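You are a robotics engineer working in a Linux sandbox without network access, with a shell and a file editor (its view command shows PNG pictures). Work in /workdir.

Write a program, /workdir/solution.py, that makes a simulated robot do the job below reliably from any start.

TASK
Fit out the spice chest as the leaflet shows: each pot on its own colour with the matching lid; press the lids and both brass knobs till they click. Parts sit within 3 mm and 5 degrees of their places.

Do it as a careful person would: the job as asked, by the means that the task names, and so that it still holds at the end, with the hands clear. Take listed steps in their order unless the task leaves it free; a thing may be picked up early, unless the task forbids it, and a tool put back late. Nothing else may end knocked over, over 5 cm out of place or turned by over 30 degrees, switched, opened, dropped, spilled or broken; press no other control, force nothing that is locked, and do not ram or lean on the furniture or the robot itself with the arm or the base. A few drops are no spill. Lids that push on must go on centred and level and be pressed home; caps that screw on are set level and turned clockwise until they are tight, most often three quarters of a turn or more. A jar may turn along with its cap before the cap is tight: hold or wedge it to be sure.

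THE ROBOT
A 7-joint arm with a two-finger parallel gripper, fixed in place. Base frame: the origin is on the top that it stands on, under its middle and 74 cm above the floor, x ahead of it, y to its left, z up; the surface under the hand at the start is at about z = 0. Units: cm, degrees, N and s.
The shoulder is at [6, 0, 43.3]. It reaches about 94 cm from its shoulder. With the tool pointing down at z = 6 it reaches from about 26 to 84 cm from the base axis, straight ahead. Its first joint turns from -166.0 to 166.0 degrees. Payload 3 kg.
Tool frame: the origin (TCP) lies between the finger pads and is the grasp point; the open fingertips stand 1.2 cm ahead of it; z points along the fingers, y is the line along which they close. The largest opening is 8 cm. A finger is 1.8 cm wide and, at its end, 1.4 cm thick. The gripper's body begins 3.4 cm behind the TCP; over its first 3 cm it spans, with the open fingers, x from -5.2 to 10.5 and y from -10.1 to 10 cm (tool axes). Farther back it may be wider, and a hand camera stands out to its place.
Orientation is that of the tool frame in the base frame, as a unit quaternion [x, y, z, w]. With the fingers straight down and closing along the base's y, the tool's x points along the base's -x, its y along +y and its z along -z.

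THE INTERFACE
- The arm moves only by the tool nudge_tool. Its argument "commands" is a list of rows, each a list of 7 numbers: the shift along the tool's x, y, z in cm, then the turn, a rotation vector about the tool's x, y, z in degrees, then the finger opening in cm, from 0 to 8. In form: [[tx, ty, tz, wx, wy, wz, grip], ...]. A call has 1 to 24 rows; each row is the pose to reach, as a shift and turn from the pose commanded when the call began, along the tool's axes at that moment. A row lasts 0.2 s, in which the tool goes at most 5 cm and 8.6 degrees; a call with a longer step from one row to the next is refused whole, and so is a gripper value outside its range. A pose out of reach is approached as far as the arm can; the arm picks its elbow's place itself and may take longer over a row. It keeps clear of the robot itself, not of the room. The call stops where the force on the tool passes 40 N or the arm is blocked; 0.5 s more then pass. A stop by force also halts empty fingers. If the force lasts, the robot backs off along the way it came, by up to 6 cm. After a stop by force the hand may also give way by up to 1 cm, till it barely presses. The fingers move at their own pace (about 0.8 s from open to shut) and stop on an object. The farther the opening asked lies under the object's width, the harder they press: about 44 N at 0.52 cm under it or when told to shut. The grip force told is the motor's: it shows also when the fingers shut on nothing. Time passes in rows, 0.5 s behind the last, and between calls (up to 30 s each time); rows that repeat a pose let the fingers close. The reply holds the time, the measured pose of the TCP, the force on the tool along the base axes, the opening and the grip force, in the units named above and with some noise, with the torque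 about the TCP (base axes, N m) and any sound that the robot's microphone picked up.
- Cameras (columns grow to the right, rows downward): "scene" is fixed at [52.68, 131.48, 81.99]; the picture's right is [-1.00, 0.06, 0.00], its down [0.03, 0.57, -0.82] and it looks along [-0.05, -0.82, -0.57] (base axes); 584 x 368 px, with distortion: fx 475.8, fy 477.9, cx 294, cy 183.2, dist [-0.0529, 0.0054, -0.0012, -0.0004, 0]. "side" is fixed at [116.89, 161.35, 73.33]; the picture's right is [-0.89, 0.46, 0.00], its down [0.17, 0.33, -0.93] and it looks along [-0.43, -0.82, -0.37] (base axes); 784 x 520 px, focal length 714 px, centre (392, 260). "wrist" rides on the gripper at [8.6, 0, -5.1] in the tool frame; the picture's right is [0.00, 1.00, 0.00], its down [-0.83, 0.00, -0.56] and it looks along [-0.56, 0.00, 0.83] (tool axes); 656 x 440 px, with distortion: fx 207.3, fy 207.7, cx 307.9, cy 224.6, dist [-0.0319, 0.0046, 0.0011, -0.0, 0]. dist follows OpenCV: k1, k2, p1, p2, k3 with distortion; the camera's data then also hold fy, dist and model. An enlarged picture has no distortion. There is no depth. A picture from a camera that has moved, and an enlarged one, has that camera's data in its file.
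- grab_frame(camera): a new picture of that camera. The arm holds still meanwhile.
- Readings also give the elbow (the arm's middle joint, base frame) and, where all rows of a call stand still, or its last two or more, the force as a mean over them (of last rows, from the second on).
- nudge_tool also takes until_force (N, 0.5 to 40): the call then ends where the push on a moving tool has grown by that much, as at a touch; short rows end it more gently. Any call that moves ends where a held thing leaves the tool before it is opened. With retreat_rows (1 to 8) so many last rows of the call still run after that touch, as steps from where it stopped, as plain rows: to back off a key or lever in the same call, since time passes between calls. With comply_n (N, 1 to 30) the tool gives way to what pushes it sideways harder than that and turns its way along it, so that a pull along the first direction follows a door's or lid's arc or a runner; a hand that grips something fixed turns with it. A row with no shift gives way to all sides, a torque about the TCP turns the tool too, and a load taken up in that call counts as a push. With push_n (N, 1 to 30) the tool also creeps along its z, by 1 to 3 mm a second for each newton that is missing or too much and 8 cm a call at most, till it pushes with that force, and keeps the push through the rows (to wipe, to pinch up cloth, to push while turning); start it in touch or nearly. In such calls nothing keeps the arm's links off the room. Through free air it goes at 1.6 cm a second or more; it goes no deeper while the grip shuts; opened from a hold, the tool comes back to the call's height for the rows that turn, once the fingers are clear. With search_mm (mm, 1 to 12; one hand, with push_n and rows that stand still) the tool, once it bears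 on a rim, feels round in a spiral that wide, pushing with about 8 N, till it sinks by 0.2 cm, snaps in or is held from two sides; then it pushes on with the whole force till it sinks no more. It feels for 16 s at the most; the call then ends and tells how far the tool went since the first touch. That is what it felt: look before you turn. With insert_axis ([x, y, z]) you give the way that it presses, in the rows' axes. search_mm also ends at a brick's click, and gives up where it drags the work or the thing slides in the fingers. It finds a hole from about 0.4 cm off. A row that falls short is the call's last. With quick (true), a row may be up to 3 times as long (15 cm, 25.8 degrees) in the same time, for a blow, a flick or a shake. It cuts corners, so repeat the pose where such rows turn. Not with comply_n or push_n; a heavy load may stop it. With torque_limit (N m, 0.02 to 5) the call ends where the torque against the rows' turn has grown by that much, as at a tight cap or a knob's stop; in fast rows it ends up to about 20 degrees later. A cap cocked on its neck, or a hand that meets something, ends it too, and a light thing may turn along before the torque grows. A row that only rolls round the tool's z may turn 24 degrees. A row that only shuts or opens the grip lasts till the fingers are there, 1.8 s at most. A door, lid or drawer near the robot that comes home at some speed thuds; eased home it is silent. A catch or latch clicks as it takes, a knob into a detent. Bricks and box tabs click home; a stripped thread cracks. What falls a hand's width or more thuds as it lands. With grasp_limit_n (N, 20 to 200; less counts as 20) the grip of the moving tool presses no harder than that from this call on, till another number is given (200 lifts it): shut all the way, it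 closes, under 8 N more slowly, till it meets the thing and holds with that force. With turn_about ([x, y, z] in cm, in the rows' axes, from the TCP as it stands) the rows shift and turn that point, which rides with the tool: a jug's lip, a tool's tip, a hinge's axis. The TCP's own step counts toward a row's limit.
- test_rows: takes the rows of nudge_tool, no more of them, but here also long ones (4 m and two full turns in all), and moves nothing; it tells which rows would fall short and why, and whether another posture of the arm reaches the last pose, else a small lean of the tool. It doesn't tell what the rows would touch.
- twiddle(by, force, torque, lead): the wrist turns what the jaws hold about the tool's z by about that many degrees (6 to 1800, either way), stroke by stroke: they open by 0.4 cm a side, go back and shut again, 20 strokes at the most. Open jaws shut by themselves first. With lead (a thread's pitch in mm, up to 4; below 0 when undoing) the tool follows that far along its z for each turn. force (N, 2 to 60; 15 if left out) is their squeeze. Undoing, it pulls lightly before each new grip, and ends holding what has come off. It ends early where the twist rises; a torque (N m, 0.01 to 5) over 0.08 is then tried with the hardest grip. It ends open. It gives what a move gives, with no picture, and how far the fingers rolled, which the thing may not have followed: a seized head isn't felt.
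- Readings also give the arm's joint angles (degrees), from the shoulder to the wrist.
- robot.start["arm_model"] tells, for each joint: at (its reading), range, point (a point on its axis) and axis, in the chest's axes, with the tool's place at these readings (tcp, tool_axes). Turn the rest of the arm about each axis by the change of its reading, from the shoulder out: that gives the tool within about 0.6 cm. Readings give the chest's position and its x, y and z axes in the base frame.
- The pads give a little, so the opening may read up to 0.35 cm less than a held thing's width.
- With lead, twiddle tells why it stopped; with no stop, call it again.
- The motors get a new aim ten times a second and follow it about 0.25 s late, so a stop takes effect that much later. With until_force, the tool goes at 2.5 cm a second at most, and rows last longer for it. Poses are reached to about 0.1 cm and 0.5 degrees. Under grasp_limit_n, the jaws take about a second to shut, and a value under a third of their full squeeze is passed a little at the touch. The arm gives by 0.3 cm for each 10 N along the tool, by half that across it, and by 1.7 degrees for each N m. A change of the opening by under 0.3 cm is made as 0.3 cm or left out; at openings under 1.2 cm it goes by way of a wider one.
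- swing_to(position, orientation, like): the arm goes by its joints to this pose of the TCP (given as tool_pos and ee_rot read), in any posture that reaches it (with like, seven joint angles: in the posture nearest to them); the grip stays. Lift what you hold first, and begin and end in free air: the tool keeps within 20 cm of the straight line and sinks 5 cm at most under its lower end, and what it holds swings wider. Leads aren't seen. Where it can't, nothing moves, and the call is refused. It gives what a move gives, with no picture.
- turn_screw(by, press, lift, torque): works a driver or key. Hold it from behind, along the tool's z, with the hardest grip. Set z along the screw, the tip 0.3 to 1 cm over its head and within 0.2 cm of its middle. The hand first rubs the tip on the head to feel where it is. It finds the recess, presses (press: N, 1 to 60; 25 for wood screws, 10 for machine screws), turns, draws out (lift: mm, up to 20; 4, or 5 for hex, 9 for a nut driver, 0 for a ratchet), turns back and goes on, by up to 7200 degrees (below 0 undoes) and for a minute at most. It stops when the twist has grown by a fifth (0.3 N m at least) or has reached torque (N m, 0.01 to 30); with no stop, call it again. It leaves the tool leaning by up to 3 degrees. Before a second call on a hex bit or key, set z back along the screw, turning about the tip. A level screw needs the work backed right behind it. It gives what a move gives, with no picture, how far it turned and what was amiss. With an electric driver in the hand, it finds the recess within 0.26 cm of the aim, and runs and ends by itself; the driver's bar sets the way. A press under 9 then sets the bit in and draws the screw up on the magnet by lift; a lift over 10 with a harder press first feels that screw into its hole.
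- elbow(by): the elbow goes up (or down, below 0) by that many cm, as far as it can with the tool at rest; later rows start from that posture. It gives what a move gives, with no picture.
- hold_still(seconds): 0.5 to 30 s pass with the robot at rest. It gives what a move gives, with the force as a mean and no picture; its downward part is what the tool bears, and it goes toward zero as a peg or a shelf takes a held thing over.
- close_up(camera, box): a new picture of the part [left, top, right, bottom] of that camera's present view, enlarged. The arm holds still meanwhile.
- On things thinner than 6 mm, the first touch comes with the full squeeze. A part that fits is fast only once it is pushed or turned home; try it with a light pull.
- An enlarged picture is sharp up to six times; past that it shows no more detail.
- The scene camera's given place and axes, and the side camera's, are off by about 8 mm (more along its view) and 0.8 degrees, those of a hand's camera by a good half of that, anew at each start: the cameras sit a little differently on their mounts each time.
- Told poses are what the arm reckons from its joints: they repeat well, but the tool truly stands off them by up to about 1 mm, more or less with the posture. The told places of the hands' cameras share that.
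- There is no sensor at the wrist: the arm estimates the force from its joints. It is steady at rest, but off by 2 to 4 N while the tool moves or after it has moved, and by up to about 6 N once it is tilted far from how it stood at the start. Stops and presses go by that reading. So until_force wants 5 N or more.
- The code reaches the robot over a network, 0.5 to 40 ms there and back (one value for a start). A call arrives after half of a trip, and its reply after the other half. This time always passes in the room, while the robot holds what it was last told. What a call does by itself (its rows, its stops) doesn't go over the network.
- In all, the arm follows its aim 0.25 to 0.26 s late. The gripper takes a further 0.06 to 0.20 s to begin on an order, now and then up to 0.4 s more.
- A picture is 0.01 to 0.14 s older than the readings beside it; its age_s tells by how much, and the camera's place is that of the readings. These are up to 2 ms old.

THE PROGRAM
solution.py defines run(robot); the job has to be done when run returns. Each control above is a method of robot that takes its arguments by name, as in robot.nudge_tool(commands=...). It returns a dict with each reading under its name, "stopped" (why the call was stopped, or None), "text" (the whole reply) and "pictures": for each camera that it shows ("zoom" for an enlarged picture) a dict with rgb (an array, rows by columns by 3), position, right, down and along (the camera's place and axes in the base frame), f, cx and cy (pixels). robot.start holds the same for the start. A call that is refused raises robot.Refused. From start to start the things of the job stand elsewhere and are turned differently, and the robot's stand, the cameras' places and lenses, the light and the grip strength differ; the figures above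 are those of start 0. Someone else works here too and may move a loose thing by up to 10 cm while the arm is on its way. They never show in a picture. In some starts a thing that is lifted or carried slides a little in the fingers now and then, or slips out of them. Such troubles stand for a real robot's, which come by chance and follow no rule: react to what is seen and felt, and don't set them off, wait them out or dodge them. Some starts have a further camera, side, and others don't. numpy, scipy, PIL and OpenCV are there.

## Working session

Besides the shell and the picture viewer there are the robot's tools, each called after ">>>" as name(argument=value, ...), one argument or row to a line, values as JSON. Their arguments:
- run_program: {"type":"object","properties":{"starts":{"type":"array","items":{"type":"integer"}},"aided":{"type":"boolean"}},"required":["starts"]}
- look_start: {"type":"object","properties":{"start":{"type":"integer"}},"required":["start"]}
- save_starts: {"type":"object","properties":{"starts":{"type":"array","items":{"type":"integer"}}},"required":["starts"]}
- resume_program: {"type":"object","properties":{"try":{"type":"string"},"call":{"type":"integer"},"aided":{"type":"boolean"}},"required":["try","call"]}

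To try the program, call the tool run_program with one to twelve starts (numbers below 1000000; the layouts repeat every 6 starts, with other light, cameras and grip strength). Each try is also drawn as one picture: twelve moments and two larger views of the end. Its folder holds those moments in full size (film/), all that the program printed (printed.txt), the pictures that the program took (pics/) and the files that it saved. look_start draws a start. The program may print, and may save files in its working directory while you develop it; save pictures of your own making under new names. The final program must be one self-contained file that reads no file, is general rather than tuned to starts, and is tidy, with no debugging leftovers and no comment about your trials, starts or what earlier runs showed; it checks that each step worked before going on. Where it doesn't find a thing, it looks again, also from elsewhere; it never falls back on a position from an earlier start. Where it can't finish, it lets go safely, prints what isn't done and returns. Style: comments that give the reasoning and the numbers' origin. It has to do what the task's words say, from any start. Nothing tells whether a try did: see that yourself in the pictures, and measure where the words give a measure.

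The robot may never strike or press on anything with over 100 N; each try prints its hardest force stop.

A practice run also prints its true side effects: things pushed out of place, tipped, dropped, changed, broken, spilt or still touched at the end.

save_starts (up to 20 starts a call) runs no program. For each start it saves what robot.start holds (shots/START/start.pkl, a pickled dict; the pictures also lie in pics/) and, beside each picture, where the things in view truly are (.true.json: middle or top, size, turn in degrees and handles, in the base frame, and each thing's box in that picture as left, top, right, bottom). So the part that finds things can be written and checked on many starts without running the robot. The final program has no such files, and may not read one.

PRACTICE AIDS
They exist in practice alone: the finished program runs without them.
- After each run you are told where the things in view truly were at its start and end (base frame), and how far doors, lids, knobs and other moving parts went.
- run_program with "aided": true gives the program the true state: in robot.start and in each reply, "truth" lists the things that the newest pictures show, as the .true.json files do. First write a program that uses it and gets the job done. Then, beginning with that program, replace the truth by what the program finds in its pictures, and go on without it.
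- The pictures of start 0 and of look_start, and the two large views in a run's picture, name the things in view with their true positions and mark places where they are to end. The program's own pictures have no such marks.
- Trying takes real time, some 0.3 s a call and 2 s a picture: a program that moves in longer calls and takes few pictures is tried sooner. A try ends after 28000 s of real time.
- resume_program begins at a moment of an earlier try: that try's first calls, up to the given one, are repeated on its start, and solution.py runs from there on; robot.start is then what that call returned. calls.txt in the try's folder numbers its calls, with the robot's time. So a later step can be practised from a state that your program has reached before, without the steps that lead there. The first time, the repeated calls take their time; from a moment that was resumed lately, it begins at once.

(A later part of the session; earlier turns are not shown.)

```bash
cd /workdir && ls && cat build.sh && wc -l src/*.py && cat src/a_geom.py
```

```text
__pycache__
build.sh
dev
ev
fn.sh
lg
mont.py
pics
runs
sh
shots
sm
solution.py
src
src_v17
src_v23
src_v27
start0
tr.py
#!/bin/bash
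# build.sh [final]
cd /workdir; cat src/*.py > solution.py; [ "$1" = final ] || cat dev/wrap.py $1 >> solution.py; python3 -m py_compile solution.py && wc -l solution.py
   369 src/a_geom.py
   405 src/b_vision.py
   206 src/c_arm.py
   333 src/d_scene.py
   455 src/e_job.py
   144 src/f_job.py
  1912 total
"""Fits out the spice chest in the leaflet's order: dividers, pots, lids, cover, brass knobs.

Each thing is known by its shape. The same shape is matched to the edges in the hand camera's
pictures (on the table, in the fingers and in the chest) and keeps the hand clear of it.
Units are cm, degrees and N. A pose is a 4 x 4 matrix in the base frame.
"""
from collections import Counter
from functools import lru_cache
from itertools import product
from typing import NamedTuple

import cv2
import numpy as np
from scipy.optimize import least_squares, linear_sum_assignment
from scipy.spatial.distance import cdist
from scipy.spatial.transform import Rotation

# ---------------------------------------------------------------------------------- geometry

UP = np.array([0.0, 0.0, 1.0])
norm = np.linalg.norm


def frame(shift=(0, 0, 0), turn=(0, 0, 0)):
    """The pose with this origin and this rotation vector."""
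    pose = np.eye(4)
    pose[:3, :3] = cv2.Rodrigues(np.radians(np.array(turn, float)))[0]
    pose[:3, 3] = shift
    return pose


def upright(x, y, z=0.0, yaw=0.0):
    return frame((x, y, z), (0, 0, yaw))


def hand_pose(point, yaw, lean=0.0):
    """The tool pointing down, its camera looking towards `yaw`; a lean lifts the camera's side."""
    return frame(point, (0, 0, yaw)) @ frame(turn=(0, 180 + lean, 0))


def raised(pose, by):
    return frame((0, 0, by)) @ pose


def inverse(pose):
    return np.linalg.inv(pose)


def apply(pose, points):
    return np.asarray(points, float) @ pose[:3, :3].T + pose[:3, 3]


def offset(first, second):
    """Shift and rotation vector that lead from the first pose to the second, in the first's axes."""
    step = inverse(first) @ second
    return np.r_[step[:3, 3], Rotation.from_matrix(step[:3, :3]).as_rotvec(degrees=True)]


def wrap(angle, period=360.0):
    return (angle + period / 2) % period - period / 2


def heading(vector):
    return np.degrees(np.arctan2(vector[1], vector[0]))


def toward(angle):
    return np.array([np.cos(np.radians(angle)), np.sin(np.radians(angle)), 0.0])


def yaw_of(pose):
    """Heading of a pose, taken from its y axis, which stays level when the hand leans."""
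    return heading(pose[:3, 1]) - 90


def tilt_of(pose):
    return np.degrees(np.arccos(np.clip(pose[2, 2], -1, 1)))


def apart(first, second):
    """Level distance between two poses."""
    return norm(first[:2, 3] - second[:2, 3])


def is_near(first, second):
    """Whether two poses agree to 5 mm or 5 degrees, which is less than the open fingers leave free."""
    return norm(offset(first, second) / (1, 1, 1, 10, 10, 10)) < 0.5


def spaced(low, high, step):
    return np.linspace(low, high, int(np.ceil((high - low) / step)) + 1)


def around(radius, step):
    """Level shifts in a honeycomb of that radius, the shortest first."""
    counts = range(-int(2 * radius / step), int(2 * radius / step) + 1)
    shifts = [step * (i * toward(0) + j * toward(60)) for i in counts for j in counts]
    return sorted((shift for shift in shifts if norm(shift) < 1.001 * radius), key=norm)


# ------------------------------------------------------------------------------------ shapes

class Solid:
    """A box or an upright cylinder, given by its extents along the axes of `pose`."""

    def __init__(self, x, y, z, is_round=False, pose=np.eye(4)):
        low, high = np.sort([x, y, z], axis=1).T
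        self.half = (high - low) / 2
        self.pose = pose @ frame((low + high) / 2)
        self.back = inverse(self.pose)
        self.is_round = is_round

    def distance(self, points):
        local = apply(self.back, points)
        over = np.abs(local) - self.half
        if self.is_round:
            over = np.c_[norm(local[:, :2], axis=1) - self.half[0], over[:, 2]]
        return norm(np.maximum(over, 0), axis=1) + np.minimum(over.max(axis=1), 0)

    def hides(self, points, eye, grown):
        """Which sight lines pass through the solid, grown by that much on all sides."""
        start, half = apply(self.back, eye), self.half + grown
        ray = apply(self.back, points) - start + 1e-9
        ends = np.stack([(-half - start) / ray, (half - start) / ray])
        enter, leave = ends.min(axis=0).max(axis=1), ends.max(axis=0).min(axis=1)
        if self.is_round:
            square, along = (ray[:, :2] ** 2).sum(axis=1), ray[:, :2] @ start[:2]
            root = np.sqrt(np.maximum(along ** 2 - square * (start[:2] @ start[:2] - half[0] ** 2), 0))
            enter = np.maximum(enter, (-along - root) / square)
            leave = np.minimum(leave, (-along + root) / square)
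        return (enter > 0) & (enter < np.minimum(leave, 1))

    def skin(self, step):
        """Points all over the surface."""
        grid = np.stack(np.meshgrid(*[spaced(-h, h, step) for h in self.half]), -1).reshape(-1, 3)
        grid = grid[np.isclose(np.abs(grid), self.half).any(axis=1)]
        if self.is_round:
            grid[:, :2] /= np.maximum(norm(grid[:, :2], axis=1) / self.half[0], 1)[:, None]
        return apply(self.pose, grid)


def block(half_x, half_y, low, high):
    return Solid((-half_x, half_x), (-half_y, half_y), (low, high))


def cylinder(radius, low, high, x=0.0, y=0.0):
    return Solid((x - radius, x + radius), (y - radius, y + radius), (low, high), is_round=True)


def line(start, end, step=0.5):
    """An edge, as rows of a point and the edge's direction there."""
    start, span = np.array(start, float), np.subtract(end, start)
    count = max(3, int(norm(span) / step))
    points = start + span * ((np.arange(count) + 1) / (count + 1))[:, None]
    return np.c_[points, np.tile(span / norm(span), (count, 1))]


def chain(corners, z, step=0.5):
    return np.vstack([line((*a, z), (*b, z), step) for a, b in zip(corners, corners[1:])])


def rectangle(left, right, near, far, z, step=0.5):
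    return chain([(left, near), (right, near), (right, far), (left, far), (left, near)], z, step)


def ring(radius, z, x=0.0, y=0.0, count=48):
    angle = np.arange(count) * 2 * np.pi / count
    cos, sin = np.cos(angle), np.sin(angle)
    return np.c_[x + radius * cos, y + radius * sin, np.full(count, z), -sin, cos, np.zeros(count)]


def moved(pose, edges):
    return np.c_[apply(pose, edges[:, :3]), edges[:, 3:] @ pose[:3, :3].T]


class Shape:
    """A thing's solids and edges, about the middle of its foot.

    The edges at height `key` are its plainest outline from above. It looks the same after a
    turn by `period`; 0 stands for a round thing. Where the outline tells little from afar, `patch`
    gives a mix of red, green and blue, points where that is strong and points where it is weak.
    """

    def __init__(self, solids, edges=(), key=0.0, period=0, grain=0.8, patch=None):
        self.solids, self.key, self.period, self.patch = solids, key, period, patch
        self.edges = np.vstack([np.empty((0, 6)), *edges])
        self.skin = np.vstack([solid.skin(grain) for solid in solids])
        self.height = self.skin[:, 2].max()
        self.radius = norm(self.skin[:, :2], axis=1).max()

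    def middle(self, pose):
        return apply(pose, self.height / 2 * UP)

    def lowest(self, pose):
        return apply(pose, self.skin)[:, 2].min()

    def lying(self, pitch=0.0, roll=0.0):
        """Its pose on the table, with its middle over the origin, when it is tipped by these angles."""
        pose = frame(turn=(0, pitch, 0)) @ frame(turn=(roll, 0, 0)) @ frame(-self.height / 2 * UP)
        return raised(pose, -self.lowest(pose))

    def turned_over(self, pose):
        return pose @ frame(self.height * UP, (180, 0, 0))

    def spun_level(self, pose):
        """The same pose, with a round thing that is tipped spun till its y axis is level."""
        return pose @ upright(0, 0, 0, heading(-pose[2])) if not self.period and 15 < tilt_of(pose) < 165 else pose

    def distance(self, pose, points):
        local = apply(inverse(pose), points)
        return np.min([solid.distance(local) for solid in self.solids], axis=0)

    def hides(self, pose, points, eye, grown):
        points, eye = apply(inverse(pose), points), apply(inverse(pose), eye)
        return np.any([solid.hides(points, eye, grown) for solid in self.solids], axis=0)

    def outline(self, pose, eye):
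        """The edges that show from `eye`, with the cylinders' sides, in the base frame."""
        edges, local = [self.edges], apply(inverse(pose), eye)
        for solid in self.solids:
            middle, (radius, _, half) = solid.pose[:3, 3], solid.half
            away = norm((local - middle)[:2])
            # From nearly overhead a cylinder's sides shrink to nothing.
            if solid.is_round and half > 0.4 and away > radius + 0.25 * abs(local[2]):
                for sign in (-1, 1):
                    angle = heading(local - middle) + sign * np.degrees(np.arccos(radius / away))
                    side = middle + radius * toward(angle)
                    edges.append(line(side - half * UP, side + half * UP, half / 4))
        edges = moved(pose, np.vstack(edges))
        return edges[~self.hides(pose, edges[:, :3], eye, -0.02)]


def nearest(shape, pose, other):
    """Of the poses in which the shape looks the same, the one that is turned most like the other."""
    turn = yaw_of(other) - yaw_of(pose)
    return pose @ upright(0, 0, 0, turn - wrap(turn, shape.period) if shape.period else turn)


class Thing:
    """A shape at a pose; the pose is None while it isn't known."""

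    def __init__(self, shape, pose=None, name=""):
        self.shape, self.pose, self.name = shape, pose, name
        self.riders = []                      # the things that move with it
        self.lost_at = None                   # where it was before it went missing
        self.fallen = False                   # whether it may lie any way up, or on something
        self.lead = 0.0                       # by how much the last pictures favour its pose over the one turned over

    def shift_to(self, pose):
        for rider in self.riders:
            rider.pose = pose @ inverse(self.pose) @ rider.pose
        self.pose = pose

    @property
    def skin(self):
        return apply(self.pose, self.shape.skin)

    @property
    def middle(self):
        return self.shape.middle(self.pose)

    def distance(self, points):
        return self.shape.distance(self.pose, points)


# The kit's sizes were measured in enlarged pictures that were rectified to the parts' faces.
SIDES = (-1, 1)
PITCH = 6.5                                   # from one compartment to the next
SPOTS = [(x * PITCH, y * PITCH / 2) for x in (-1, 0, 1) for y in SIDES]
FLOOR, WALL_TOP = 2.0, 4.2                    # heights in the base
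PIN_X, PIN_HEIGHT = 12.5, 1.4                 # the pins: from the base's middle, and over the cover's tabs
DIVIDER_HEIGHT, RACK_FLOOR = 3.2, 0.5         # the dividers wait upright in a rack
POT_HEIGHT, PLUG = 5.0, 0.6                   # a lid's plug goes that deep into its pot
TAB = 0.4                                     # thickness of the cover's tabs, on which the knobs sit


def base_shape():
    solids = [block(13.8, 7.35, 0, FLOOR)]
    edges = [rectangle(-10.6, 10.6, -7.35, 7.35, WALL_TOP), rectangle(-9.5, 9.5, -6.25, 6.25, WALL_TOP)]
    edges += [ring(radius, FLOOR + 0.02, x, y, 32) for x, y in SPOTS for radius in (2.0, 2.6)]
    for s in SIDES:
        solids += [Solid((9.5 * s, 10.6 * s), (-7.35, 7.35), (0, WALL_TOP)),
                   Solid((-10.6, 10.6), (6.25 * s, 7.35 * s), (0, WALL_TOP)),
                   Solid((10.0 * s, 13.8 * s), (-1.3, 1.3), (0, WALL_TOP))]
        edges += [chain([(10.6 * s, -w), (13.8 * s, -w), (13.8 * s, w), (10.6 * s, w)], z, step)
                  for w, z, step in ((1.3, WALL_TOP, 0.25), (7.35, FLOOR, 0.5))]
    return Shape(solids, edges, WALL_TOP, 180)


def divider_shape(half, notches, notched_edge):
    """A board 0.5 thick. Its notches are 0.6 wide and go half way through from its top (1) or foot (-1)."""
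    z = DIVIDER_HEIGHT
    notch_heights = z / 2, z / 2 * (1 + notched_edge)
    cuts = [x + 0.3 * s for x in notches for s in SIDES]
    ends = [-half, *(cuts if notched_edge > 0 else ()), half]              # of the top's stretches
    edges = [line((x, -0.2, z), (x, 0.2, z), 0.06) for x in ends]
    edges += [line((half * s, -0.2, 0), (half * s, 0.2, 0), 0.06) for s in SIDES]
    for y in (-0.25, 0.25):
        edges += [line((a, y, z), (b, y, z), 0.25) for a, b in zip(ends[::2], ends[1::2])]
        edges += [line((-half, y, 0), (half, y, 0), 0.6)] + [line((half * s, y, 0), (half * s, y, z), 0.3) for s in SIDES]
        edges += [line(*((x, y, height) for height in notch_heights), 0.2) for x in cuts]
    return Shape([block(half, 0.25, 0, z)], edges, z, 180)


def cover_shape():
    solids = [block(1.4, 7.35, 5.0, 5.4), cylinder(1.1, 5.4, 7.7)]
    edges = [rectangle(-10.6, 10.6, -7.35, 7.35, 5.4)]
    for s in SIDES:
        solids += [Solid((1.4 * s, 10.6 * s), (-7.35, 7.35), (0, 5.4)),
                   Solid((10.6 * s, 13.8 * s), (-1.3, 1.3), (0, TAB))]
        edges += [rectangle(1.4 * s, 10.1 * s, -6.85, 6.85, 5.4), ring(0.5, TAB, PIN_X * s, count=8),
                  chain([(10.6 * s, -1.3), (13.8 * s, -1.3), (13.8 * s, 1.3), (10.6 * s, 1.3)], TAB)]
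    return Shape(solids, edges, 5.4, 180)


def leaflet_shape():
    """A sheet of 42 x 31 that leans back by 30 degrees, with its dark "from above" panel."""
    sheet = frame(turn=(60, 0, 0))
    edges = [rectangle(-21, 21, 0, 30.9, 0, 0.7), rectangle(6.3, 19.1, 1.45, 8.5, 0, 0.4)]
    solids = [Solid((-21, 21), (0, 30.9), (-0.5, 0), pose=sheet), Solid((-21, 21), (4, 18), (0, 5))]
    panel, paper = (moved(sheet, rectangle(6.3 - d, 19.1 + d, 1.45 - d, 8.5 + d, 0, 2.5))[:, :3] for d in (-0.8, 0.6))
    return Shape(solids, [moved(sheet, edge) for edge in edges], 0.0, 360, 3, ((0, -0.5, -0.5), panel, paper))


@lru_cache(maxsize=None)
def hand_shape(opening):
    """The hand in the tool frame: body, wrist, the box on its back, the camera, the fingers."""
    solids = [block(2.0, 10.1, -6, -3.4), block(2.4, 10.3, -11.5, -6), cylinder(4.6, -30, -11),
              block(2.6, 9.2, -14.5, -11.5), Solid((-5.25, -2.4), (-1.7, 1.7), (-8.3, -4.4)),
              Solid((-1.3, 1.3), (-1.3, 1.3), (-1.3, 1.3), pose=frame((9.2, 0, -6.7), (0, -34, 0))),
              Solid((-3, 3), (-0.6, 0.6), (-0.5, 0.5), pose=frame((5.6, 0, -8.4), (0, -21, 0)))]
    for s in SIDES:
        pad = s * opening / 2
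        solids += [Solid((-0.9, 0.9), (pad, pad + 1.4 * s), (-0.6, 1.2)),
                   Solid((-1.0, 1.0), (pad + 0.8 * s, pad + 2.0 * s), (-1.5, -0.6)),
                   Solid((-1.1, 1.1), (pad + 1.2 * s, pad + 2.6 * s), (-3.4, -1.5))]
    return Shape(solids)


BASE, COVER, LEAFLET = base_shape(), cover_shape(), leaflet_shape()
LONG_NOTCHES, SHORT_NOTCHES = ((-PITCH / 2, PITCH / 2), 1), ((0,), -1)
LONG, SHORT = DIVIDERS = divider_shape(9.85, *LONG_NOTCHES), divider_shape(6.6, *SHORT_NOTCHES)
NOTCHES = {LONG: LONG_NOTCHES, SHORT: SHORT_NOTCHES}
STRETCH = Shape([block(1, 0.25, 0, DIVIDER_HEIGHT)],                        # 2 cm of a divider's length
                [line((-1, y, z), (1, y, z), 0.06) for y in (-0.25, 0.25) for z in (0, DIVIDER_HEIGHT)], DIVIDER_HEIGHT)
RACK = Shape([block(4.5, 2.0, 0, RACK_FLOOR)]                               # the part that holds one divider
             + [Solid((-4.5, 4.5), (0.32 * s, 0.92 * s), (0, 1.5)) for s in SIDES],
             [rectangle(-4.5, 4.5, 0.32 * s, 0.92 * s, 1.5) for s in SIDES])
POT = Shape([cylinder(2.2, 0, 0.25), cylinder(2.4, 0.25, POT_HEIGHT)],
            [ring(2.2, 0), ring(2.29, POT_HEIGHT)] + [ring(2.4, z) for z in (0.25, 1.2, 4.0, POT_HEIGHT)], POT_HEIGHT)
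LID = Shape([cylinder(2.04, 0, PLUG), cylinder(2.45, PLUG, 0.9), cylinder(0.8, 0.9, 2.1)],
            [ring(1.94, 0), ring(2.04, 0), ring(2.45, PLUG), ring(2.45, 0.9, count=72),
             ring(0.8, 0.9, count=20), ring(0.7, 2.1, count=28)], 0.9)
PIN = Shape([cylinder(0.36, 0, 1.28), cylinder(0.28, 1.28, PIN_HEIGHT)],
            [ring(0.36, 1.28, count=12), ring(0.28, PIN_HEIGHT, count=24)], PIN_HEIGHT)
KNOB = Shape([cylinder(0.9, 0, 1.55), cylinder(0.7, 1.55, 1.75)],
             [ring(0.43, 0, count=16), ring(0.9, 0, count=32), ring(0.9, 1.55, count=32), ring(0.7, 1.75, count=32)], 1.55,
             patch=((0.5, 0.5, -1), ring(0.45, 1, count=6)[:, :3], ring(2.2, 1, count=16)[:, :3]))
# The robot's stand: a round foot, the plate that overhangs the table, the arm's foot and a post.
STAND = Shape([cylinder(12.5, 0, 6.5), Solid((-19, 14.7), (-13.2, 21), (6.5, 10.3)),
               cylinder(8.8, 10, 43, 6), cylinder(3, 10, 120, -13, 17)], grain=10)
# The leaflet stands at the back of the table, so all that lies behind it counts as wall.
WALL = Shape([Solid((-150, 150), (17, 150), (0, 150))], grain=150)

# The ways a part can come to lie on a level top, as pitch and roll. At 146 a lid rests on rim and knob.
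LIES = {POT: [(0, 0), (90, 0), (180, 0)], KNOB: [(0, 0), (90, 0), (180, 0)], LID: [(0, 0), (146, 0), (180, 0)],
        LONG: [(0, 0), (0, 90), (90, 0), (0, -90), (-90, 0), (180, 0)], COVER: [(0, 0)]}
LIES[SHORT] = LIES[LONG]
PROPPED = {POT: [(45, 0)], LID: [(45, 0)], LONG: [(0, 45), (0, -45)], SHORT: [(0, 45), (0, -45)]}
```

```bash
cd /workdir && cat src/c_arm.py
```

```text
# --------------------------------------------------------------------------------------- arm

class Trouble(Exception):
    """A step didn't work out, but may be tried again."""


class Cramped(Trouble):
    """The hand can't get at a part."""


class Missing(Exception):
    """A part wasn't found from any outlook."""


class Arm:
    """The robot's controls, in terms of poses."""

    def __init__(self, robot):
        self.robot = robot
        model, chest = robot.start["arm_model"], np.array(robot.start["chest position"])
        self.zero, self.limits = np.array(model["at"]), np.array(model["range"])
        self.points = np.array(model["point"]) + chest
        self.axes = model["axis"] / norm(model["axis"], axis=1, keepdims=True)
        self.tcp = frame(model["tcp"] + chest,
                         Rotation.from_matrix(np.transpose(model["tool_axes"])).as_rotvec(degrees=True))
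        self.shoulder = self.points[0] * (1, 1, 0)
        self.clicked = False
        self.note(robot.start)
        self.grip = min(self.opening, 8.0)

    def note(self, reply, aim=None):
        """Keeps a reply's readings and the commanded pose, from which rows count. Tells whether the aim was reached."""
        self.pose = frame(reply["tool_pos"], Rotation.from_quat(reply["ee_rot"]).as_rotvec(degrees=True))
        self.joints, self.force = np.array(reply["joint angles"]), np.array(reply["force"])
        self.opening = reply["opening"]
        self.listen(reply)
        if "left the tool" in reply["text"]:       # the fingers may still be closing
            self.opening = self.robot.hold_still(seconds=1.5)["opening"]
        arrived = aim is not None and not reply["stopped"] and "out of reach" not in reply["text"]
        self.aim = aim if arrived else self.pose
        return arrived

    def listen(self, reply):
        self.clicked |= any(sound in str(reply.get("heard")) for sound in ("snap", "click"))

    def forward(self, joints):
        """The tool's pose at these joint angles, with a point on each joint's axis and the axes."""
        link, points, axes = np.eye(4), [], []
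        for point, axis, angle in zip(self.points, self.axes, joints - self.zero):
            points.append(apply(link, point))
            axes.append(link[:3, :3] @ axis)
            turn = frame(turn=axis * angle)
            turn[:3, 3] = point - turn[:3, :3] @ point
            link = link @ turn
        return link @ self.tcp, np.array(points), np.array(axes)

    def posture(self, pose, like=None):
        """Joint angles for a pose with the elbow up, or None where it is out of comfortable reach.

        The wrist turns more than once round; it is kept in mid range, or wound up as in `like`.
        """
        bearing = heading(pose[:3, 3] - self.shoulder)
        low, high = self.limits[:, 0] + 3, self.limits[:, 1] - 3
        low[3] = 32                            # the elbow is straight at 27, and near that it can't steer
        wrist = self.limits[6].mean() if like is None else like[6]
        joints = np.array([bearing, 20, 0, 120, 0, 40, wrist + wrap(bearing - yaw_of(pose) - wrist)])
        ease = np.array([1, 1, 0.2, 1, 1, 1, 1])           # the third joint would tip the elbow sideways
        for _ in range(40):
            tool, points, axes = self.forward(joints)
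            # A turn counts as the arc that it makes at the wrist's distance, 20 cm.
            miss = np.r_[pose[:3, 3] - tool[:3, 3], 20 * tool[:3, :3] @ np.radians(offset(tool, pose)[3:])]
            if norm(miss) < 0.02:
                return joints
            rates = np.r_[np.cross(axes, tool[:3, 3] - points).T, 20 * axes.T] * ease
            step = np.degrees(rates.T @ np.linalg.solve(rates @ rates.T + np.eye(6), miss)) * ease
            joints = np.clip(joints + step * min(1, 20 / np.abs(step).max()), low, high)
        return None

    def strain(self, pose):
        """How awkward a pose is. With the elbow nearly shut or the forearm twisted, the arm drifts into odd postures."""
        joints = self.posture(pose)
        if joints is None:
            return np.inf
        folded, twisted = max(0, joints[3] - 154) / 5, joints[4] / 30
        return folded ** 2 + twisted ** 2 + abs(joints[6] - self.limits[6].mean()) / 500

    def swing(self, pose, joints=None):
        """Goes to a pose by turning all joints evenly. Tells whether it got there."""
        joints = self.posture(pose) if joints is None else joints
        if joints is None:
            raise Trouble("it is out of reach")
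        halfway = (self.joints + joints) / 2
        middle = self.forward(halfway)[0]
        # An arc that strays far from the straight line is refused, so it is made in halves.
        if norm((middle - (self.pose + pose) / 2)[:3, 3]) < 10:
            try:
                return self.note(self.robot.swing_to(position=pose[:3, 3].tolist(), like=joints.tolist(),
                                                     orientation=Rotation.from_matrix(pose[:3, :3]).as_quat().tolist()), pose)
            except self.robot.Refused:
                if np.abs(joints - self.joints).max() < 20:
                    raise
        return self.swing(middle, halfway) and self.swing(pose, joints)

    def rows(self, poses):
        return [[*offset(self.aim, pose).tolist(), float(self.grip)] for pose in poses]

    def move(self, *corners, pace=3.0, **options):
        """Goes through the poses in straight lines, by `pace` cm a row at most. Tells whether it got there."""
        path = []
        for start, end in zip((self.aim, *corners), corners):
            step = offset(start, end)
            count = int(max(norm(step[:3]) / pace, norm(step[3:]) / 7)) + 1
            path += [start @ frame(step[:3] * k / count, step[3:] * k / count) for k in range(1, count + 1)]
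        for first in range(0, len(path), 24):
            poses = path[first:first + 24]
            if not self.note(self.robot.nudge_tool(commands=self.rows(poses), **options), poses[-1]):
                return False
        return True

    def settle(self, pose):
        """Comes to a pose in free air. The joints stick in small steps, but come true to 0.2 mm out of a slow descent."""
        self.move(raised(pose, 0.5), pace=1.5)
        self.move(pose, pose, pace=0.1)
        self.aim = self.pose                   # so the next move makes good whatever is missing

    def can_reach(self, pose):
        return "would fall short" not in self.robot.test_rows(commands=self.rows([pose]))

    def set_grip(self, grip, **options):
        self.grip = grip
        return self.move(self.aim, **options)

    @property
    def hand(self):
        return Thing(hand_shape(round(self.opening, 1)), self.pose)


class Camera:
    """The hand camera. `error` leads from its told pose to its true one."""

    def __init__(self, arm):
        self.arm, self.error = arm, np.eye(4)
        self.whole = arm.robot.start["pictures"]["wrist"]
        self.told_mount = inverse(arm.pose) @ self.told(self.whole)

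    @staticmethod
    def told(picture):
        axes = np.transpose([picture["right"], picture["down"], picture["along"]])
        return frame(picture["position"], Rotation.from_matrix(axes).as_rotvec(degrees=True))

    @property
    def mount(self):
        return self.told_mount @ self.error

    @property
    def eye(self):
        return (self.arm.pose @ self.mount)[:3, 3]

    def look(self, points=None):
        """A new picture, enlarged to the points if any are given."""
        lens = Lens(self.whole, self.arm.pose @ self.mount)
        box = None
        if points is not None:
            pixels = lens.project(points)
            low, high = pixels.min(axis=0), pixels.max(axis=0)
            # Past six times an enlarged picture gains no detail.
            half = max(1.4 * ((high - low) / lens.size).max(), 1 / 6) * lens.size / 2
            if half[0] < 0.4 * lens.size[0]:
                middle = np.clip((low + high) / 2, half, lens.size - half)
                box = np.r_[middle - half, middle + half].astype(int).tolist()
        robot = self.arm.robot
        reply = robot.close_up(camera="wrist", box=box) if box else robot.grab_frame(camera="wrist")
        self.arm.listen(reply)
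        picture = reply["pictures"]["zoom" if box else "wrist"]
        return View(picture, self.told(picture) @ self.error, self.arm.hand)

    def calibrate(self, sightings):
        """Finds the error that makes all views agree on one level base, and returns the base's pose.

        Each sighting is a view and the pose that the base seemed to have in it.
        """
        points, start = BASE.edges[::12, :3], sightings[0][1]

        def base(values):
            return upright(*start[:2, 3], 0, yaw_of(start)) @ upright(*values[6:])

        def misses(values):
            rows = []
            for view, seeming in sightings:
                seen = apply(inverse(view.camera) @ seeming, points)
                due = apply(inverse(self.told(view.picture) @ frame(values[:3], values[3:6])) @ base(values), points)
                rows.append(seen / norm(seen, axis=1, keepdims=True) * norm(due, axis=1, keepdims=True) - due)
            return np.ravel(rows)

        def weighed(values):
            # A view is good to 0.4 mm, the camera's told pose to some 5 mm and half a degree, the table's height to 1 mm.
            return np.r_[misses(values) / 0.04 / len(points) ** 0.5,
                         values[:6] / (0.4, 0.4, 0.7, 0.45, 0.45, 0.45), values[8] / 0.1]

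        values = least_squares(weighed, np.zeros(10)).x
        if misses(values).std() > 0.08:
            raise Trouble("the views of the base don't agree")
        self.error = frame(values[:3], values[3:6])
        return base(values)
```

```bash
cd /workdir && cat src/b_vision.py
```

```text
# ------------------------------------------------------------------------------------ vision

class Lens:
    """The projection of a picture, with the camera's pose (axes: right, down, along)."""

    def __init__(self, picture, camera):
        self.camera = camera
        self.size = np.array(picture["rgb"].shape[1::-1])
        self.focal = np.array([picture["f"], picture.get("fy", picture["f"])])
        self.centre = np.array([picture["cx"], picture["cy"]]) - 0.5
        self.dist = np.array(picture.get("dist", np.zeros(5)), float)

    @property
    def eye(self):
        return self.camera[:3, 3]

    def project(self, points):
        local = apply(inverse(self.camera), points)
        depth = np.maximum(local[..., 2], 0.4 * norm(local[..., :2], axis=-1) + 1e-6)
        x, y = local[..., 0] / depth, local[..., 1] / depth
        k1, k2, p1, p2, k3 = self.dist
        r = x * x + y * y
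        gain = 1 + r * (k1 + r * (k2 + r * k3))
        bent = [x * gain + 2 * p1 * x * y + p2 * (r + 2 * x * x), y * gain + p1 * (r + 2 * y * y) + 2 * p2 * x * y]
        return np.stack(bent, -1) * self.focal + self.centre


class View(Lens):
    """One picture of the hand camera; `hand` is the hand as it stood in it."""

    def __init__(self, picture, camera, hand):
        super().__init__(picture, camera)
        self.picture, self.hand = picture, hand
        self.rgb = picture["rgb"].astype(np.float32)
        # Taken against the brightness round it, an edge is as strong in the shade as in the light.
        smooth = cv2.GaussianBlur(self.rgb, (0, 0), 0.7) + 25
        self.tones = np.log(smooth)
        self.slopes = [slope / cv2.GaussianBlur(smooth, (0, 0), 7) for slope in slopes(smooth)]
        # Most of a picture is plain, so its median slope is the camera's grain.
        self.grain = 0.006 + 1.5 * np.median(norm(self.slopes[0][::4, ::4], axis=2))
        self.heeded = np.pad(np.ones(self.size[::-1] - 8, np.uint8), 4)    # where the picture tells anything
        self.likely = np.ones_like(self.heeded)                            # where edges may be the sought thing's

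    def read(self, mask, pixels):
        columns, rows = np.moveaxis(np.clip(np.rint(pixels), 0, self.size - 1).astype(int), -1, 0)
        return mask[rows, columns] > 0

    def heeds(self, pixels):
        return self.read(self.heeded, pixels)

    def ignore(self, things):
        """From now on passes over whatever lies within 3.5 mm of these things' outlines."""
        for thing in things:
            points = thing.shape.outline(thing.pose, self.eye)[:, :3]
            points = points[self.shows(points, things)]
            for pixel, radius in zip(self.project(points), 0.35 * self.focal[0] / norm(points - self.eye, axis=1)):
                cv2.circle(self.heeded, np.rint(pixel).astype(int).tolist(), round(radius), 0, -1)

    def keep_to(self, hue):
        """From now on sees no edge more than 5 pixels from wood of that hue."""
        # A sheen takes up to 0.5 off the wood's warmth; teak is less green by 0.11 or more.
        alike = (np.abs(hues(cv2.GaussianBlur(self.rgb, (0, 0), 1.5)) - hue + (0.15, 0)) < (0.35, 0.055)).all(axis=2)
        self.likely = cv2.dilate(cv2.erode(alike.astype(np.uint8), np.ones((3, 3))), np.ones((13, 13)))
        self.slopes = [slope * self.likely[..., None] for slope in self.slopes]

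    def shows(self, points, others=()):
        """Which points lie in the picture, hidden neither by the hand nor by the other things."""
        shown = self.heeds(self.project(points)) & ~self.hand.shape.hides(self.hand.pose, points, self.eye, 0.05)
        for other in others:
            shown &= ~other.shape.hides(other.pose, points, self.eye, -0.02)
        return shown

    def colours(self, points):
        return sample(self.rgb, self.project(points)[None])[0]

    def normals(self, edges):
        """Where edges lie in the picture, and the unit vectors across them."""
        pixels = self.project(edges[..., :3])
        along = self.project(edges[..., :3] + 0.01 * edges[..., 3:]) - pixels
        return pixels, along[..., ::-1] * (1, -1) / (norm(along, axis=-1, keepdims=True) + 1e-12)

    def crossings(self, pixels, normals, width):
        """The picture's edges up to `width` pixels along each normal: distances and weights (0 to 1)."""
        steps = np.arange(-np.ceil(width) - 1, np.ceil(width) + 1.1, 0.5)
        places = pixels[:, None] + normals[:, None] * steps[:, None]
        sideways = (normals[:, ::-1] * (1, -1))[:, None]
        dx, dy = (sum(sample(slope, places + k * sideways, cv2.INTER_CUBIC) for k in (-1.2, 0, 1.2)) / 3
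                  for slope in self.slopes)
        nx, ny = normals[:, :1, None], normals[:, 1:, None]
        across, along = norm(dx * nx + dy * ny, axis=2), norm(dx * ny - dy * nx, axis=2)[:, 1:-1]
        before, here, after = across[:, :-2], across[:, 1:-1], across[:, 2:]
        peak = (here > before) & (here >= after)
        vertex = 0.25 * (before - after) / np.minimum(before - 2 * here + after, -1e-9)
        return steps[1:-1] + peak * vertex, peak * here ** 2 / (here ** 2 + 4 * along ** 2 + self.grain ** 2)


def hues(rgb):
    """How warm a colour is, and how much greener than the dividers' pale wood, be that matt or shining."""
    return np.log(rgb + 1) @ np.transpose([(1, 0, -1), (-0.65, 1, -0.35)])


def slopes(image):
    return [cv2.Sobel(image, cv2.CV_32F, dx, 1 - dx) / 8 for dx in (1, 0)]


def sample(image, pixels, method=cv2.INTER_LINEAR):
    return cv2.remap(image, pixels.astype(np.float32), None, method, borderMode=cv2.BORDER_REPLICATE)


# How far a fit may shift and turn a thing along and about x, y and z (standard deviations).
STANDING = (3, 3, 0.001, 0.001, 0.001, 10)
NEARLY_STANDING = (1, 1, 0.1, 0.3, 0.3, 3)
NEARLY_LEVEL = (1, 1, 0.03, 0.001, 0.001, 3)
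FREE = (1, 1, 0.5, 5, 5, 5)
TUMBLED = (1, 1, 1.5, 20, 20, 20)

# Shares of an outline that meet edges: a true fit has 0.6 to 0.9, a chance one under 0.45.
FAINT, PLAIN, SURE = 0.45, 0.53, 0.72
HIDDEN = 0.25           # with less of its outline in view, a picture tells nothing of a thing


class Fit(NamedTuple):
    pose: np.ndarray
    score: float        # the share of the outline in view that met an edge
    shown: float        # the share of the outline that was in view


def best(fits):
    return max(fits, key=lambda found: found.score, default=Fit(None, 0.0, 0.0))


def is_there(shape, found):
    """Whether a fit shows a thing where it was. One with straight sides meets half its edges even when slid along them."""
    return found.score > FAINT + (0.2 * found.shown if shape.period else 0)


def discounted(found):
    """Where a shape may lie any way up, even half of its outline can meet edges by chance."""
    return found._replace(score=found.score * min(1, found.shown / 0.7) ** 0.7)


def fit(view, shape, pose, give=STANDING, reach=0.5, others=(), pivot=None):
    """Draws a shape's outline onto the picture's edges, from up to `reach` cm off.

    `give` holds for the axes of `pivot`, else for level ones at the shape's key outline.
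    """
    pivot = upright(*apply(pose, shape.key * UP), yaw_of(pose)) if pivot is None else pivot
    local, change, stiffness = inverse(pivot) @ pose, np.zeros(6), np.diag(1 / np.square(give))
    for width in (reach, reach / 3):
        edges = shape.outline(pose, view.eye)
        shown = view.shows(edges[:, :3], others)
        if shown.sum() < 12:
            return Fit(pose, 0.0, 0.0)
        edges = edges[shown]
        points = edges[:, :3]
        pixels, normals = view.normals(edges)
        rates = np.stack([((view.project(points + 0.01 * axis) - pixels) * normals).sum(axis=1) / 0.01
                          for axis in pivot[:3, :3].T], axis=1)
        scale = np.median(norm(rates, axis=1))
        rates = np.c_[rates, np.radians(np.cross(apply(inverse(pivot), points) - change[:3], rates))]
        sharp = 0.6 + 0.015 * scale                    # the blur, and 0.15 mm of error in the sizes
        wide = max(width * scale, 3 * sharp)
        distances, weights = view.crossings(pixels, normals, wide)
        step = np.zeros(6)
        # Each point is drawn to all edges near it, ever more narrowly; points with none drop out.
        for spread in np.geomspace(wide / 2, sharp, 8).tolist() + [sharp] * 3:
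            pull = weights * np.exp(-0.5 * ((distances - (rates @ step)[:, None]) / spread) ** 2)
            total = pull.sum(axis=1) + 1e-9
            weighted = rates.T * total / (total + 0.3) / (2 * spread) ** 2
            step = np.linalg.solve(weighted @ rates + stiffness,
                                   weighted @ ((pull * distances).sum(axis=1) / total) - stiffness @ change)
        change = change + step
        pose = pivot @ frame(change[:3], change[3:]) @ local
    # Points that fall together in the picture count as one, and a small part of an outline may meet edges by chance.
    crowd = np.maximum(1 - cdist(pixels, pixels) / (0.3 * scale), 0).sum(axis=1)
    return Fit(pose, np.average(pull.max(axis=1), weights=1 / crowd) * min(1, shown.mean() / 0.3), shown.mean())


def best_fit(view, shape, pose, give=STANDING, reach=0.5, others=(), pivot=None):
    """The best of fits from all over the reach, since a shadow or a rim's second edge can trap a single one."""
    found, middle = fit(view, shape, pose, give, reach, others, pivot), 0
    for radius, step in ((reach, 0.3), (reach / 4, reach / 8)) if found.shown > HIDDEN else ():
        found = best([found] + [fit(view, shape, frame(middle + shift) @ pose, give, 0.7 * step, others, pivot)
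                                for shift in around(radius, step)])
        middle = (found.pose - pose)[:3, 3] * (1, 1, 0)
    return found


def by_edges(view, outlines, middle, span):
    """Rows of (match, x, y, index): the shifts, up to `span`, at which one of the outlines meets edges.

    Picture and outlines are cast onto the level plane through `middle`. An outline in that plane
    holds wherever it is shifted, one with depth only nearby. Edge directions are compared as
    doubled angles, so it doesn't matter which side is the brighter.
    """
    def cast(points):
        return (view.eye - middle + (points - view.eye) * (view.eye[2] - middle[2]) / (view.eye[2] - points[:, 2:]))[:, :2]

    size = max(norm(cast(edges[:, :3]), axis=1).max() for edges in outlines)
    cell = 0.3 if size > 12 else 0.2 if size > 2 else 0.1
    rim = int(size / cell) + 2
    plane = level_grid(middle, int(span / cell) + rim, cell)
    pixels = view.project(plane)
    tones = sample(view.tones, pixels)
    dx, dy = slopes(tones - cv2.GaussianBlur(tones, (0, 0), 2))            # without the soft shadows
    strength = (dx * dx + dy * dy).sum(axis=2) + np.float32(2 * view.grain) ** 2
    weight = view.read(view.heeded & view.likely, pixels) / strength
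    fields = [cv2.GaussianBlur(part.sum(axis=2) * weight, (0, 0), 0.8) for part in (dx * dx - dy * dy, 2 * dx * dy)]
    found = []
    for index, edges in enumerate(outlines):
        points = cast(edges[:, :3])
        angles = 2 * np.radians(heading((cast(edges[:, :3] + 0.01 * edges[:, 3:]) - points).T) + 90)
        match = 0
        for field, values in zip(fields, (np.cos(angles), np.sin(angles))):
            kernel = np.zeros((2 * rim + 1, 2 * rim + 1), np.float32)
            np.add.at(kernel.T, tuple(np.rint(points.T / cell).astype(int) + rim), values)
            match = match + cv2.matchTemplate(field, kernel, cv2.TM_CCORR) / len(edges)
        rows, columns = np.nonzero((match == cv2.dilate(match, np.ones((7, 7)))) & (match > 0.12))
        found += [(match[r, c], *(plane[r + rim, c + rim] - middle)[:2], index) for r, c in zip(rows, columns)]
    return sorted(found, reverse=True)


def by_patch(view, patch, poses, span, cell):
    """Rows of (contrast, x, y, index): the shifts of one of the poses at which a patch stands out from even surroundings."""
    mix, inside, outside = patch
    tone, centre = view.tones @ np.float32(mix), inside.mean(axis=0)
    places = level_grid(poses[0][:3, 3] + centre * UP, int(span / cell), cell)
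    pixels = view.project(places)
    # Only places with the right tone are worth trying; OpenCV takes up to 32767 rows of them.
    places = places[view.heeds(pixels) & (sample(tone, pixels) > np.quantile(tone, 0.3) + 0.15)]
    places = places[::len(places) // 32000 + 1]
    found = []
    for index, pose in enumerate(poses if len(places) else ()):
        shifts = places - apply(pose, centre)
        inner, outer = (sample(tone, view.project(shifts[:, None] + apply(pose, points))) for points in (inside, outside))
        contrast = inner.mean(axis=1) - inner.std(axis=1) - outer.mean(axis=1) - outer.std(axis=1)
        found += [(contrast[i], *shifts[i, :2], index) for i in np.flatnonzero(contrast > 0.15)]
    return sorted(found, reverse=True)


def level_grid(middle, count, cell):
    axis = np.arange(-count, count + 1) * cell
    return middle + np.stack(np.broadcast_arrays(axis, axis[:, None], 0), -1)


def guesses(view, shape, middle, span, foot, count, others=()):
    """The likeliest upright poses of a shape within `span` of `middle`."""
    turned = [upright(*middle[:2], foot, yaw) for yaw in np.arange(0, shape.period or 1, 5 if shape.patch else 2.5)]
    centre = apply(turned[0], shape.key * UP)
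    if shape.patch:
        found = by_patch(view, shape.patch, turned, span, min(0.8, shape.radius / 4))
    else:
        key = shape.edges[np.abs(shape.edges[:, 2] - shape.key) < 0.01]
        found = by_edges(view, [moved(pose, key) for pose in turned], centre, span)
    if found and others and not shape.period:
        # A round outline is some known thing's if the sight line through it ends on that thing.
        sights = centre + np.array(found)[:, 1:] * (1, 1, 0) - view.eye
        ends = view.eye - sights * view.eye[2] / sights[:, 2:]
        taken = np.any([other.shape.hides(other.pose, ends, view.eye, 0) for other in others], axis=0)
        found = [row for row, is_taken in zip(found, taken) if not is_taken]
    poses = [upright(x, y) @ turned[index] for _, x, y, index in found[:15 * count]]
    if not shape.patch:
        # The rest of the outline tells the thing from others that share some of its lines.
        poses.sort(key=lambda pose: -likeness(view, shape, pose))
    kept = []
    for pose in poses:
        if all(apart(pose, other) > 1.2 or abs(wrap(yaw_of(pose) - yaw_of(other), shape.period or 1)) > 8
               for other in kept):
            kept.append(pose)
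        if len(kept) == count:
            break
    return kept


def fallen_guesses(view, shape, spots, span):
    """For each way that a shape can lie or lean, its likeliest poses within `span` of one of the spots."""
    step = 30 / np.hypot(shape.radius, shape.height / 2)                   # a turn that shifts its corners by 0.5 cm
    for lie in (shape.lying(*angles) for angles in LIES[shape][:3] + PROPPED.get(shape, [])):
        poses = [upright(0, 0, 0, yaw) @ lie for yaw in np.arange(0, shape.period or (1 if abs(lie[2, 2]) > 0.99 else 360), step)]
        found = []
        for spot in spots:
            outlines = [shape.outline(frame(spot) @ pose, view.eye) for pose in poses]
            found += [(match, frame(spot + (x, y, 0)) @ poses[index])
                      for match, x, y, index in by_edges(view, outlines, spot + shape.middle(lie), span)[:10]]
        yield from (pose for _, pose in sorted(found, key=lambda row: -row[0])[:10])


def fit_tumbled(view, shape, pose, others):
    """A fit that is free in all ways."""
    def improved(found, starts):
        fits = [found] + [fit(view, shape, start, TUMBLED, 0.6, others, pivot) for start in starts]
        return max((fit(view, shape, rough.pose, TUMBLED, 0.2, others, pivot) for rough in fits),
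                   key=lambda fine: discounted(fine).score)

    pivot, middle = upright(*shape.middle(pose)), frame(shape.height / 2 * UP)
    found = improved(best_fit(view, shape, pose, TUMBLED, 0.6, others, pivot), ())
    if shape in DIVIDERS:
        # A board's long edges fit as well when it is slid along, nearer or farther, or leans the other way.
        found = improved(found, [found.pose @ upright(x * side, 0) for x in (1, 2, 4, 6.5) for side in SIDES])
        sight = shape.middle(found.pose) - view.eye
        found = improved(found, [frame(share * sight) @ found.pose for share in (-0.12, -0.06, 0.06, 0.12)])
        found = improved(found, [found.pose @ middle @ frame(turn=(roll, 0, 0)) @ inverse(middle)
                                 for roll in range(-75, 90, 15)])
    return found


def notch_lead(view, shape, pose, others):
    """How much plainer a divider's notches show where that pose has them than along its other edge."""
    def mark(edge):
        """The strongest change of tone along the faces at that edge: mostly over 0.4 at a notch, under 0.25 on plain wood."""
        marks, half = [], DIVIDER_HEIGHT / 2
        faces = [((0, half + edge * half), edge * UP)] + [((0.25 * s, half + edge), (0, s, 0)) for s in SIDES]
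        for x, (place, normal) in product(notches, faces):
            points = apply(pose, line((x - 1.3, *place), (x + 1.3, *place), 0.1)[:, :3])
            sight = view.eye - points.mean(axis=0)
            if sight @ pose[:3, :3] @ normal > 0.35 * norm(sight) and view.shows(points, others).all():
                tones = cv2.blur(np.log(view.colours(points) + 25), (1, 5))
                marks.append(norm(tones - np.linspace(tones[0], tones[-1], len(tones)), axis=1).max())
        return min(max(marks, default=0.25), 1)

    notches, notched_edge = NOTCHES[shape]
    return (mark(notched_edge) - mark(-notched_edge)) / 3


def fit_resting(view, shape, pose, floor, others):
    """The fit nearest to a pose in which the shape rests on a level floor."""
    middle = shape.middle(pose)
    lie = max((shape.lying(*angles) for angles in LIES[shape]), key=lambda lie: lie[2, :3] @ pose[2, :3])
    # A picture tells distance poorly, so it is shifted along the sight line.
    goal = view.eye + (middle - view.eye) * (view.eye[2] - floor - shape.middle(lie)[2]) / (view.eye[2] - middle[2])
    turn = Rotation.align_vectors(UP, pose[:3, :3] @ lie[2, :3])[0].as_rotvec(degrees=True)
    return best_fit(view, shape, frame(goal, turn) @ frame(-middle) @ pose, STANDING, 0.3, others)


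def likeness(view, shape, pose):
    """A quick measure of how much of the outline has an edge within a few pixels."""
    pixels, normals = view.normals(shape.outline(pose, view.eye)[::3])
    inside = view.heeds(pixels)
    return (view.crossings(pixels, normals, 2)[1].max(axis=1) ** 2 * inside).sum() / max(inside.sum(), 0.6 * len(inside))


def fit_held(view, shape, pose, others):
    """The pose of a part in the fingers, and whether it has slid or tipped from the given one."""
    tool = view.hand.pose
    pads = upright(*apply(tool, (0, 0, 0.5)), yaw_of(tool))
    firm = best_fit(view, shape, pose, (0.08, 0.1, 0.05, 0.3, 0.3, 1), 0.2, others, pads)
    give = (0.5, 0.2, 0.5, 2, 8, 3)
    fits = [fit(view, shape, pads @ frame((0, 0, -drop), (0, pitch, 0)) @ inverse(pads) @ pose, give, 0.3, others, pads)
            for drop in (-0.3, 0, 0.3, 0.6, 0.9) for pitch in (0, -5, 5, -11, 11, -18, 18, -26, 26)]
    fits.sort(key=lambda found: -found.score)
    loose = best(fit(view, shape, found.pose, give, 0.15, others, pads) for found in fits[:5])
    # Along the sight line a small part is seen poorly, so it has to fit clearly better to count as slid.
    slid = loose.score > max(firm.score + 0.08, PLAIN) and loose.shown > 0.3
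    log('   firm %.2f %.2f loose %.2f %.2f' % (firm[1:] + loose[1:]), 'v%d' % view.n, 'SLID' * int(slid))
    return (loose if slid else firm).pose, slid


def wood_end(view, pose, start, due):
    """Where the plain wood of a divider's top stops: at the first sharp edge from `start` on, else at `due`."""
    xs = np.linspace(start, due + 4 * np.sign(due), 3000)
    points = apply(pose, np.outer(xs, (1, 0, 0)) + DIVIDER_HEIGHT * UP)
    way = np.cumsum(norm(np.gradient(view.project(points), axis=0), axis=1) * view.shows(points))
    picks = np.searchsorted(way, np.arange(0.5, way[-1], 0.5))         # two to a pixel
    if len(picks) < 8:
        return due
    colours = np.mean([view.colours(points[picks] + y * pose[:3, 1]) for y in np.linspace(-0.15, 0.15, 21)], axis=0)
    # Taking off the slope at a coarser scale leaves out soft shadows.
    fine, coarse = (norm(np.gradient(cv2.GaussianBlur(np.log(colours[None] + 25), (0, 0), blur)[0], axis=0), axis=1)
                    for blur in (2, 12))
    slope = 2 * (fine - coarse)
    peaks = (slope >= np.roll(slope, 1)) & (slope > np.roll(slope, -1)) & (slope > 0.03)
    return xs[picks[peaks.argmax()]] if peaks.any() else due


def fit_held_divider(look, shape, pose, eye):
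    """The pose of a divider in the fingers, and whether it has slid or tipped from the given one.

    The camera is just over its near end and sees only its top; each end gets a picture of its own.
    The top's width roughly tells the near end's height. The sight line to the far end (or notch)
    is flat: if that seems farther off than it can be, it stands higher.
    """
    sign = np.sign(apply(inverse(pose), eye)[0])
    near, far = sign * np.array([9.85, -3.0] if shape is LONG else [6.6, -6.6])
    top = upright(0, 0, DIVIDER_HEIGHT)
    near_view, far_view = (look(apply(pose @ top, [(x - 1, 0, 0), (x + 1, 0, 0)])) for x in (near - 0.5 * sign, far))
    near_part, far_part = upright(near - sign, 0), upright(far + sign, 0)

    seen = best(fit(near_view, STRETCH, pose @ near_part @ upright(0, y), (0.001, 0.2, 1, 0.001, 0.001, 0.001), 0.15)
                for y in (0, -0.15, 0.15, -0.3, 0.3))
    _, aside, higher = offset(pose @ near_part, seen.pose)[:3]
    _, eye_y, eye_z = apply(inverse(pose @ top), eye)
    pose = pose @ upright(0, eye_y + (aside - eye_y) * eye_z / (eye_z - higher))
    pose = pose @ upright(wood_end(near_view, pose, near - 1.5 * sign, near) - near, 0)
    end = pose @ upright(near, 0)
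    pose = best(fit(far_view, STRETCH, end @ upright(0, 0, 0, yaw) @ upright(-near, 0) @ far_part, (0.001,) * 5 + (1,), 0.2,
                    pivot=end) for yaw in (0, -0.7, 0.7, -1.4, 1.4)).pose @ inverse(far_part)

    (eye_x, _, eye_z), (pads_x, _, pads_z) = apply(inverse(pose @ top), [eye, apply(far_view.hand.pose, (-1.5, 0, -0.2))])
    seeming = wood_end(far_view, pose, eye_x + (pads_x - eye_x) * eye_z / (eye_z - pads_z), far)
    rise = eye_z * (seeming - far) / (seeming - eye_x)
    log('   near %.2f far %.2f score %.2f' % (higher, rise, seen.score), 'v%d' % near_view.n)
    # The near end's height is unsure by 5 mm, the far end's by 1 mm.
    return raised(pose, np.clip(rise, -0.15, 0.5)), abs(higher) > 0.9 or abs(rise) > 0.15
```

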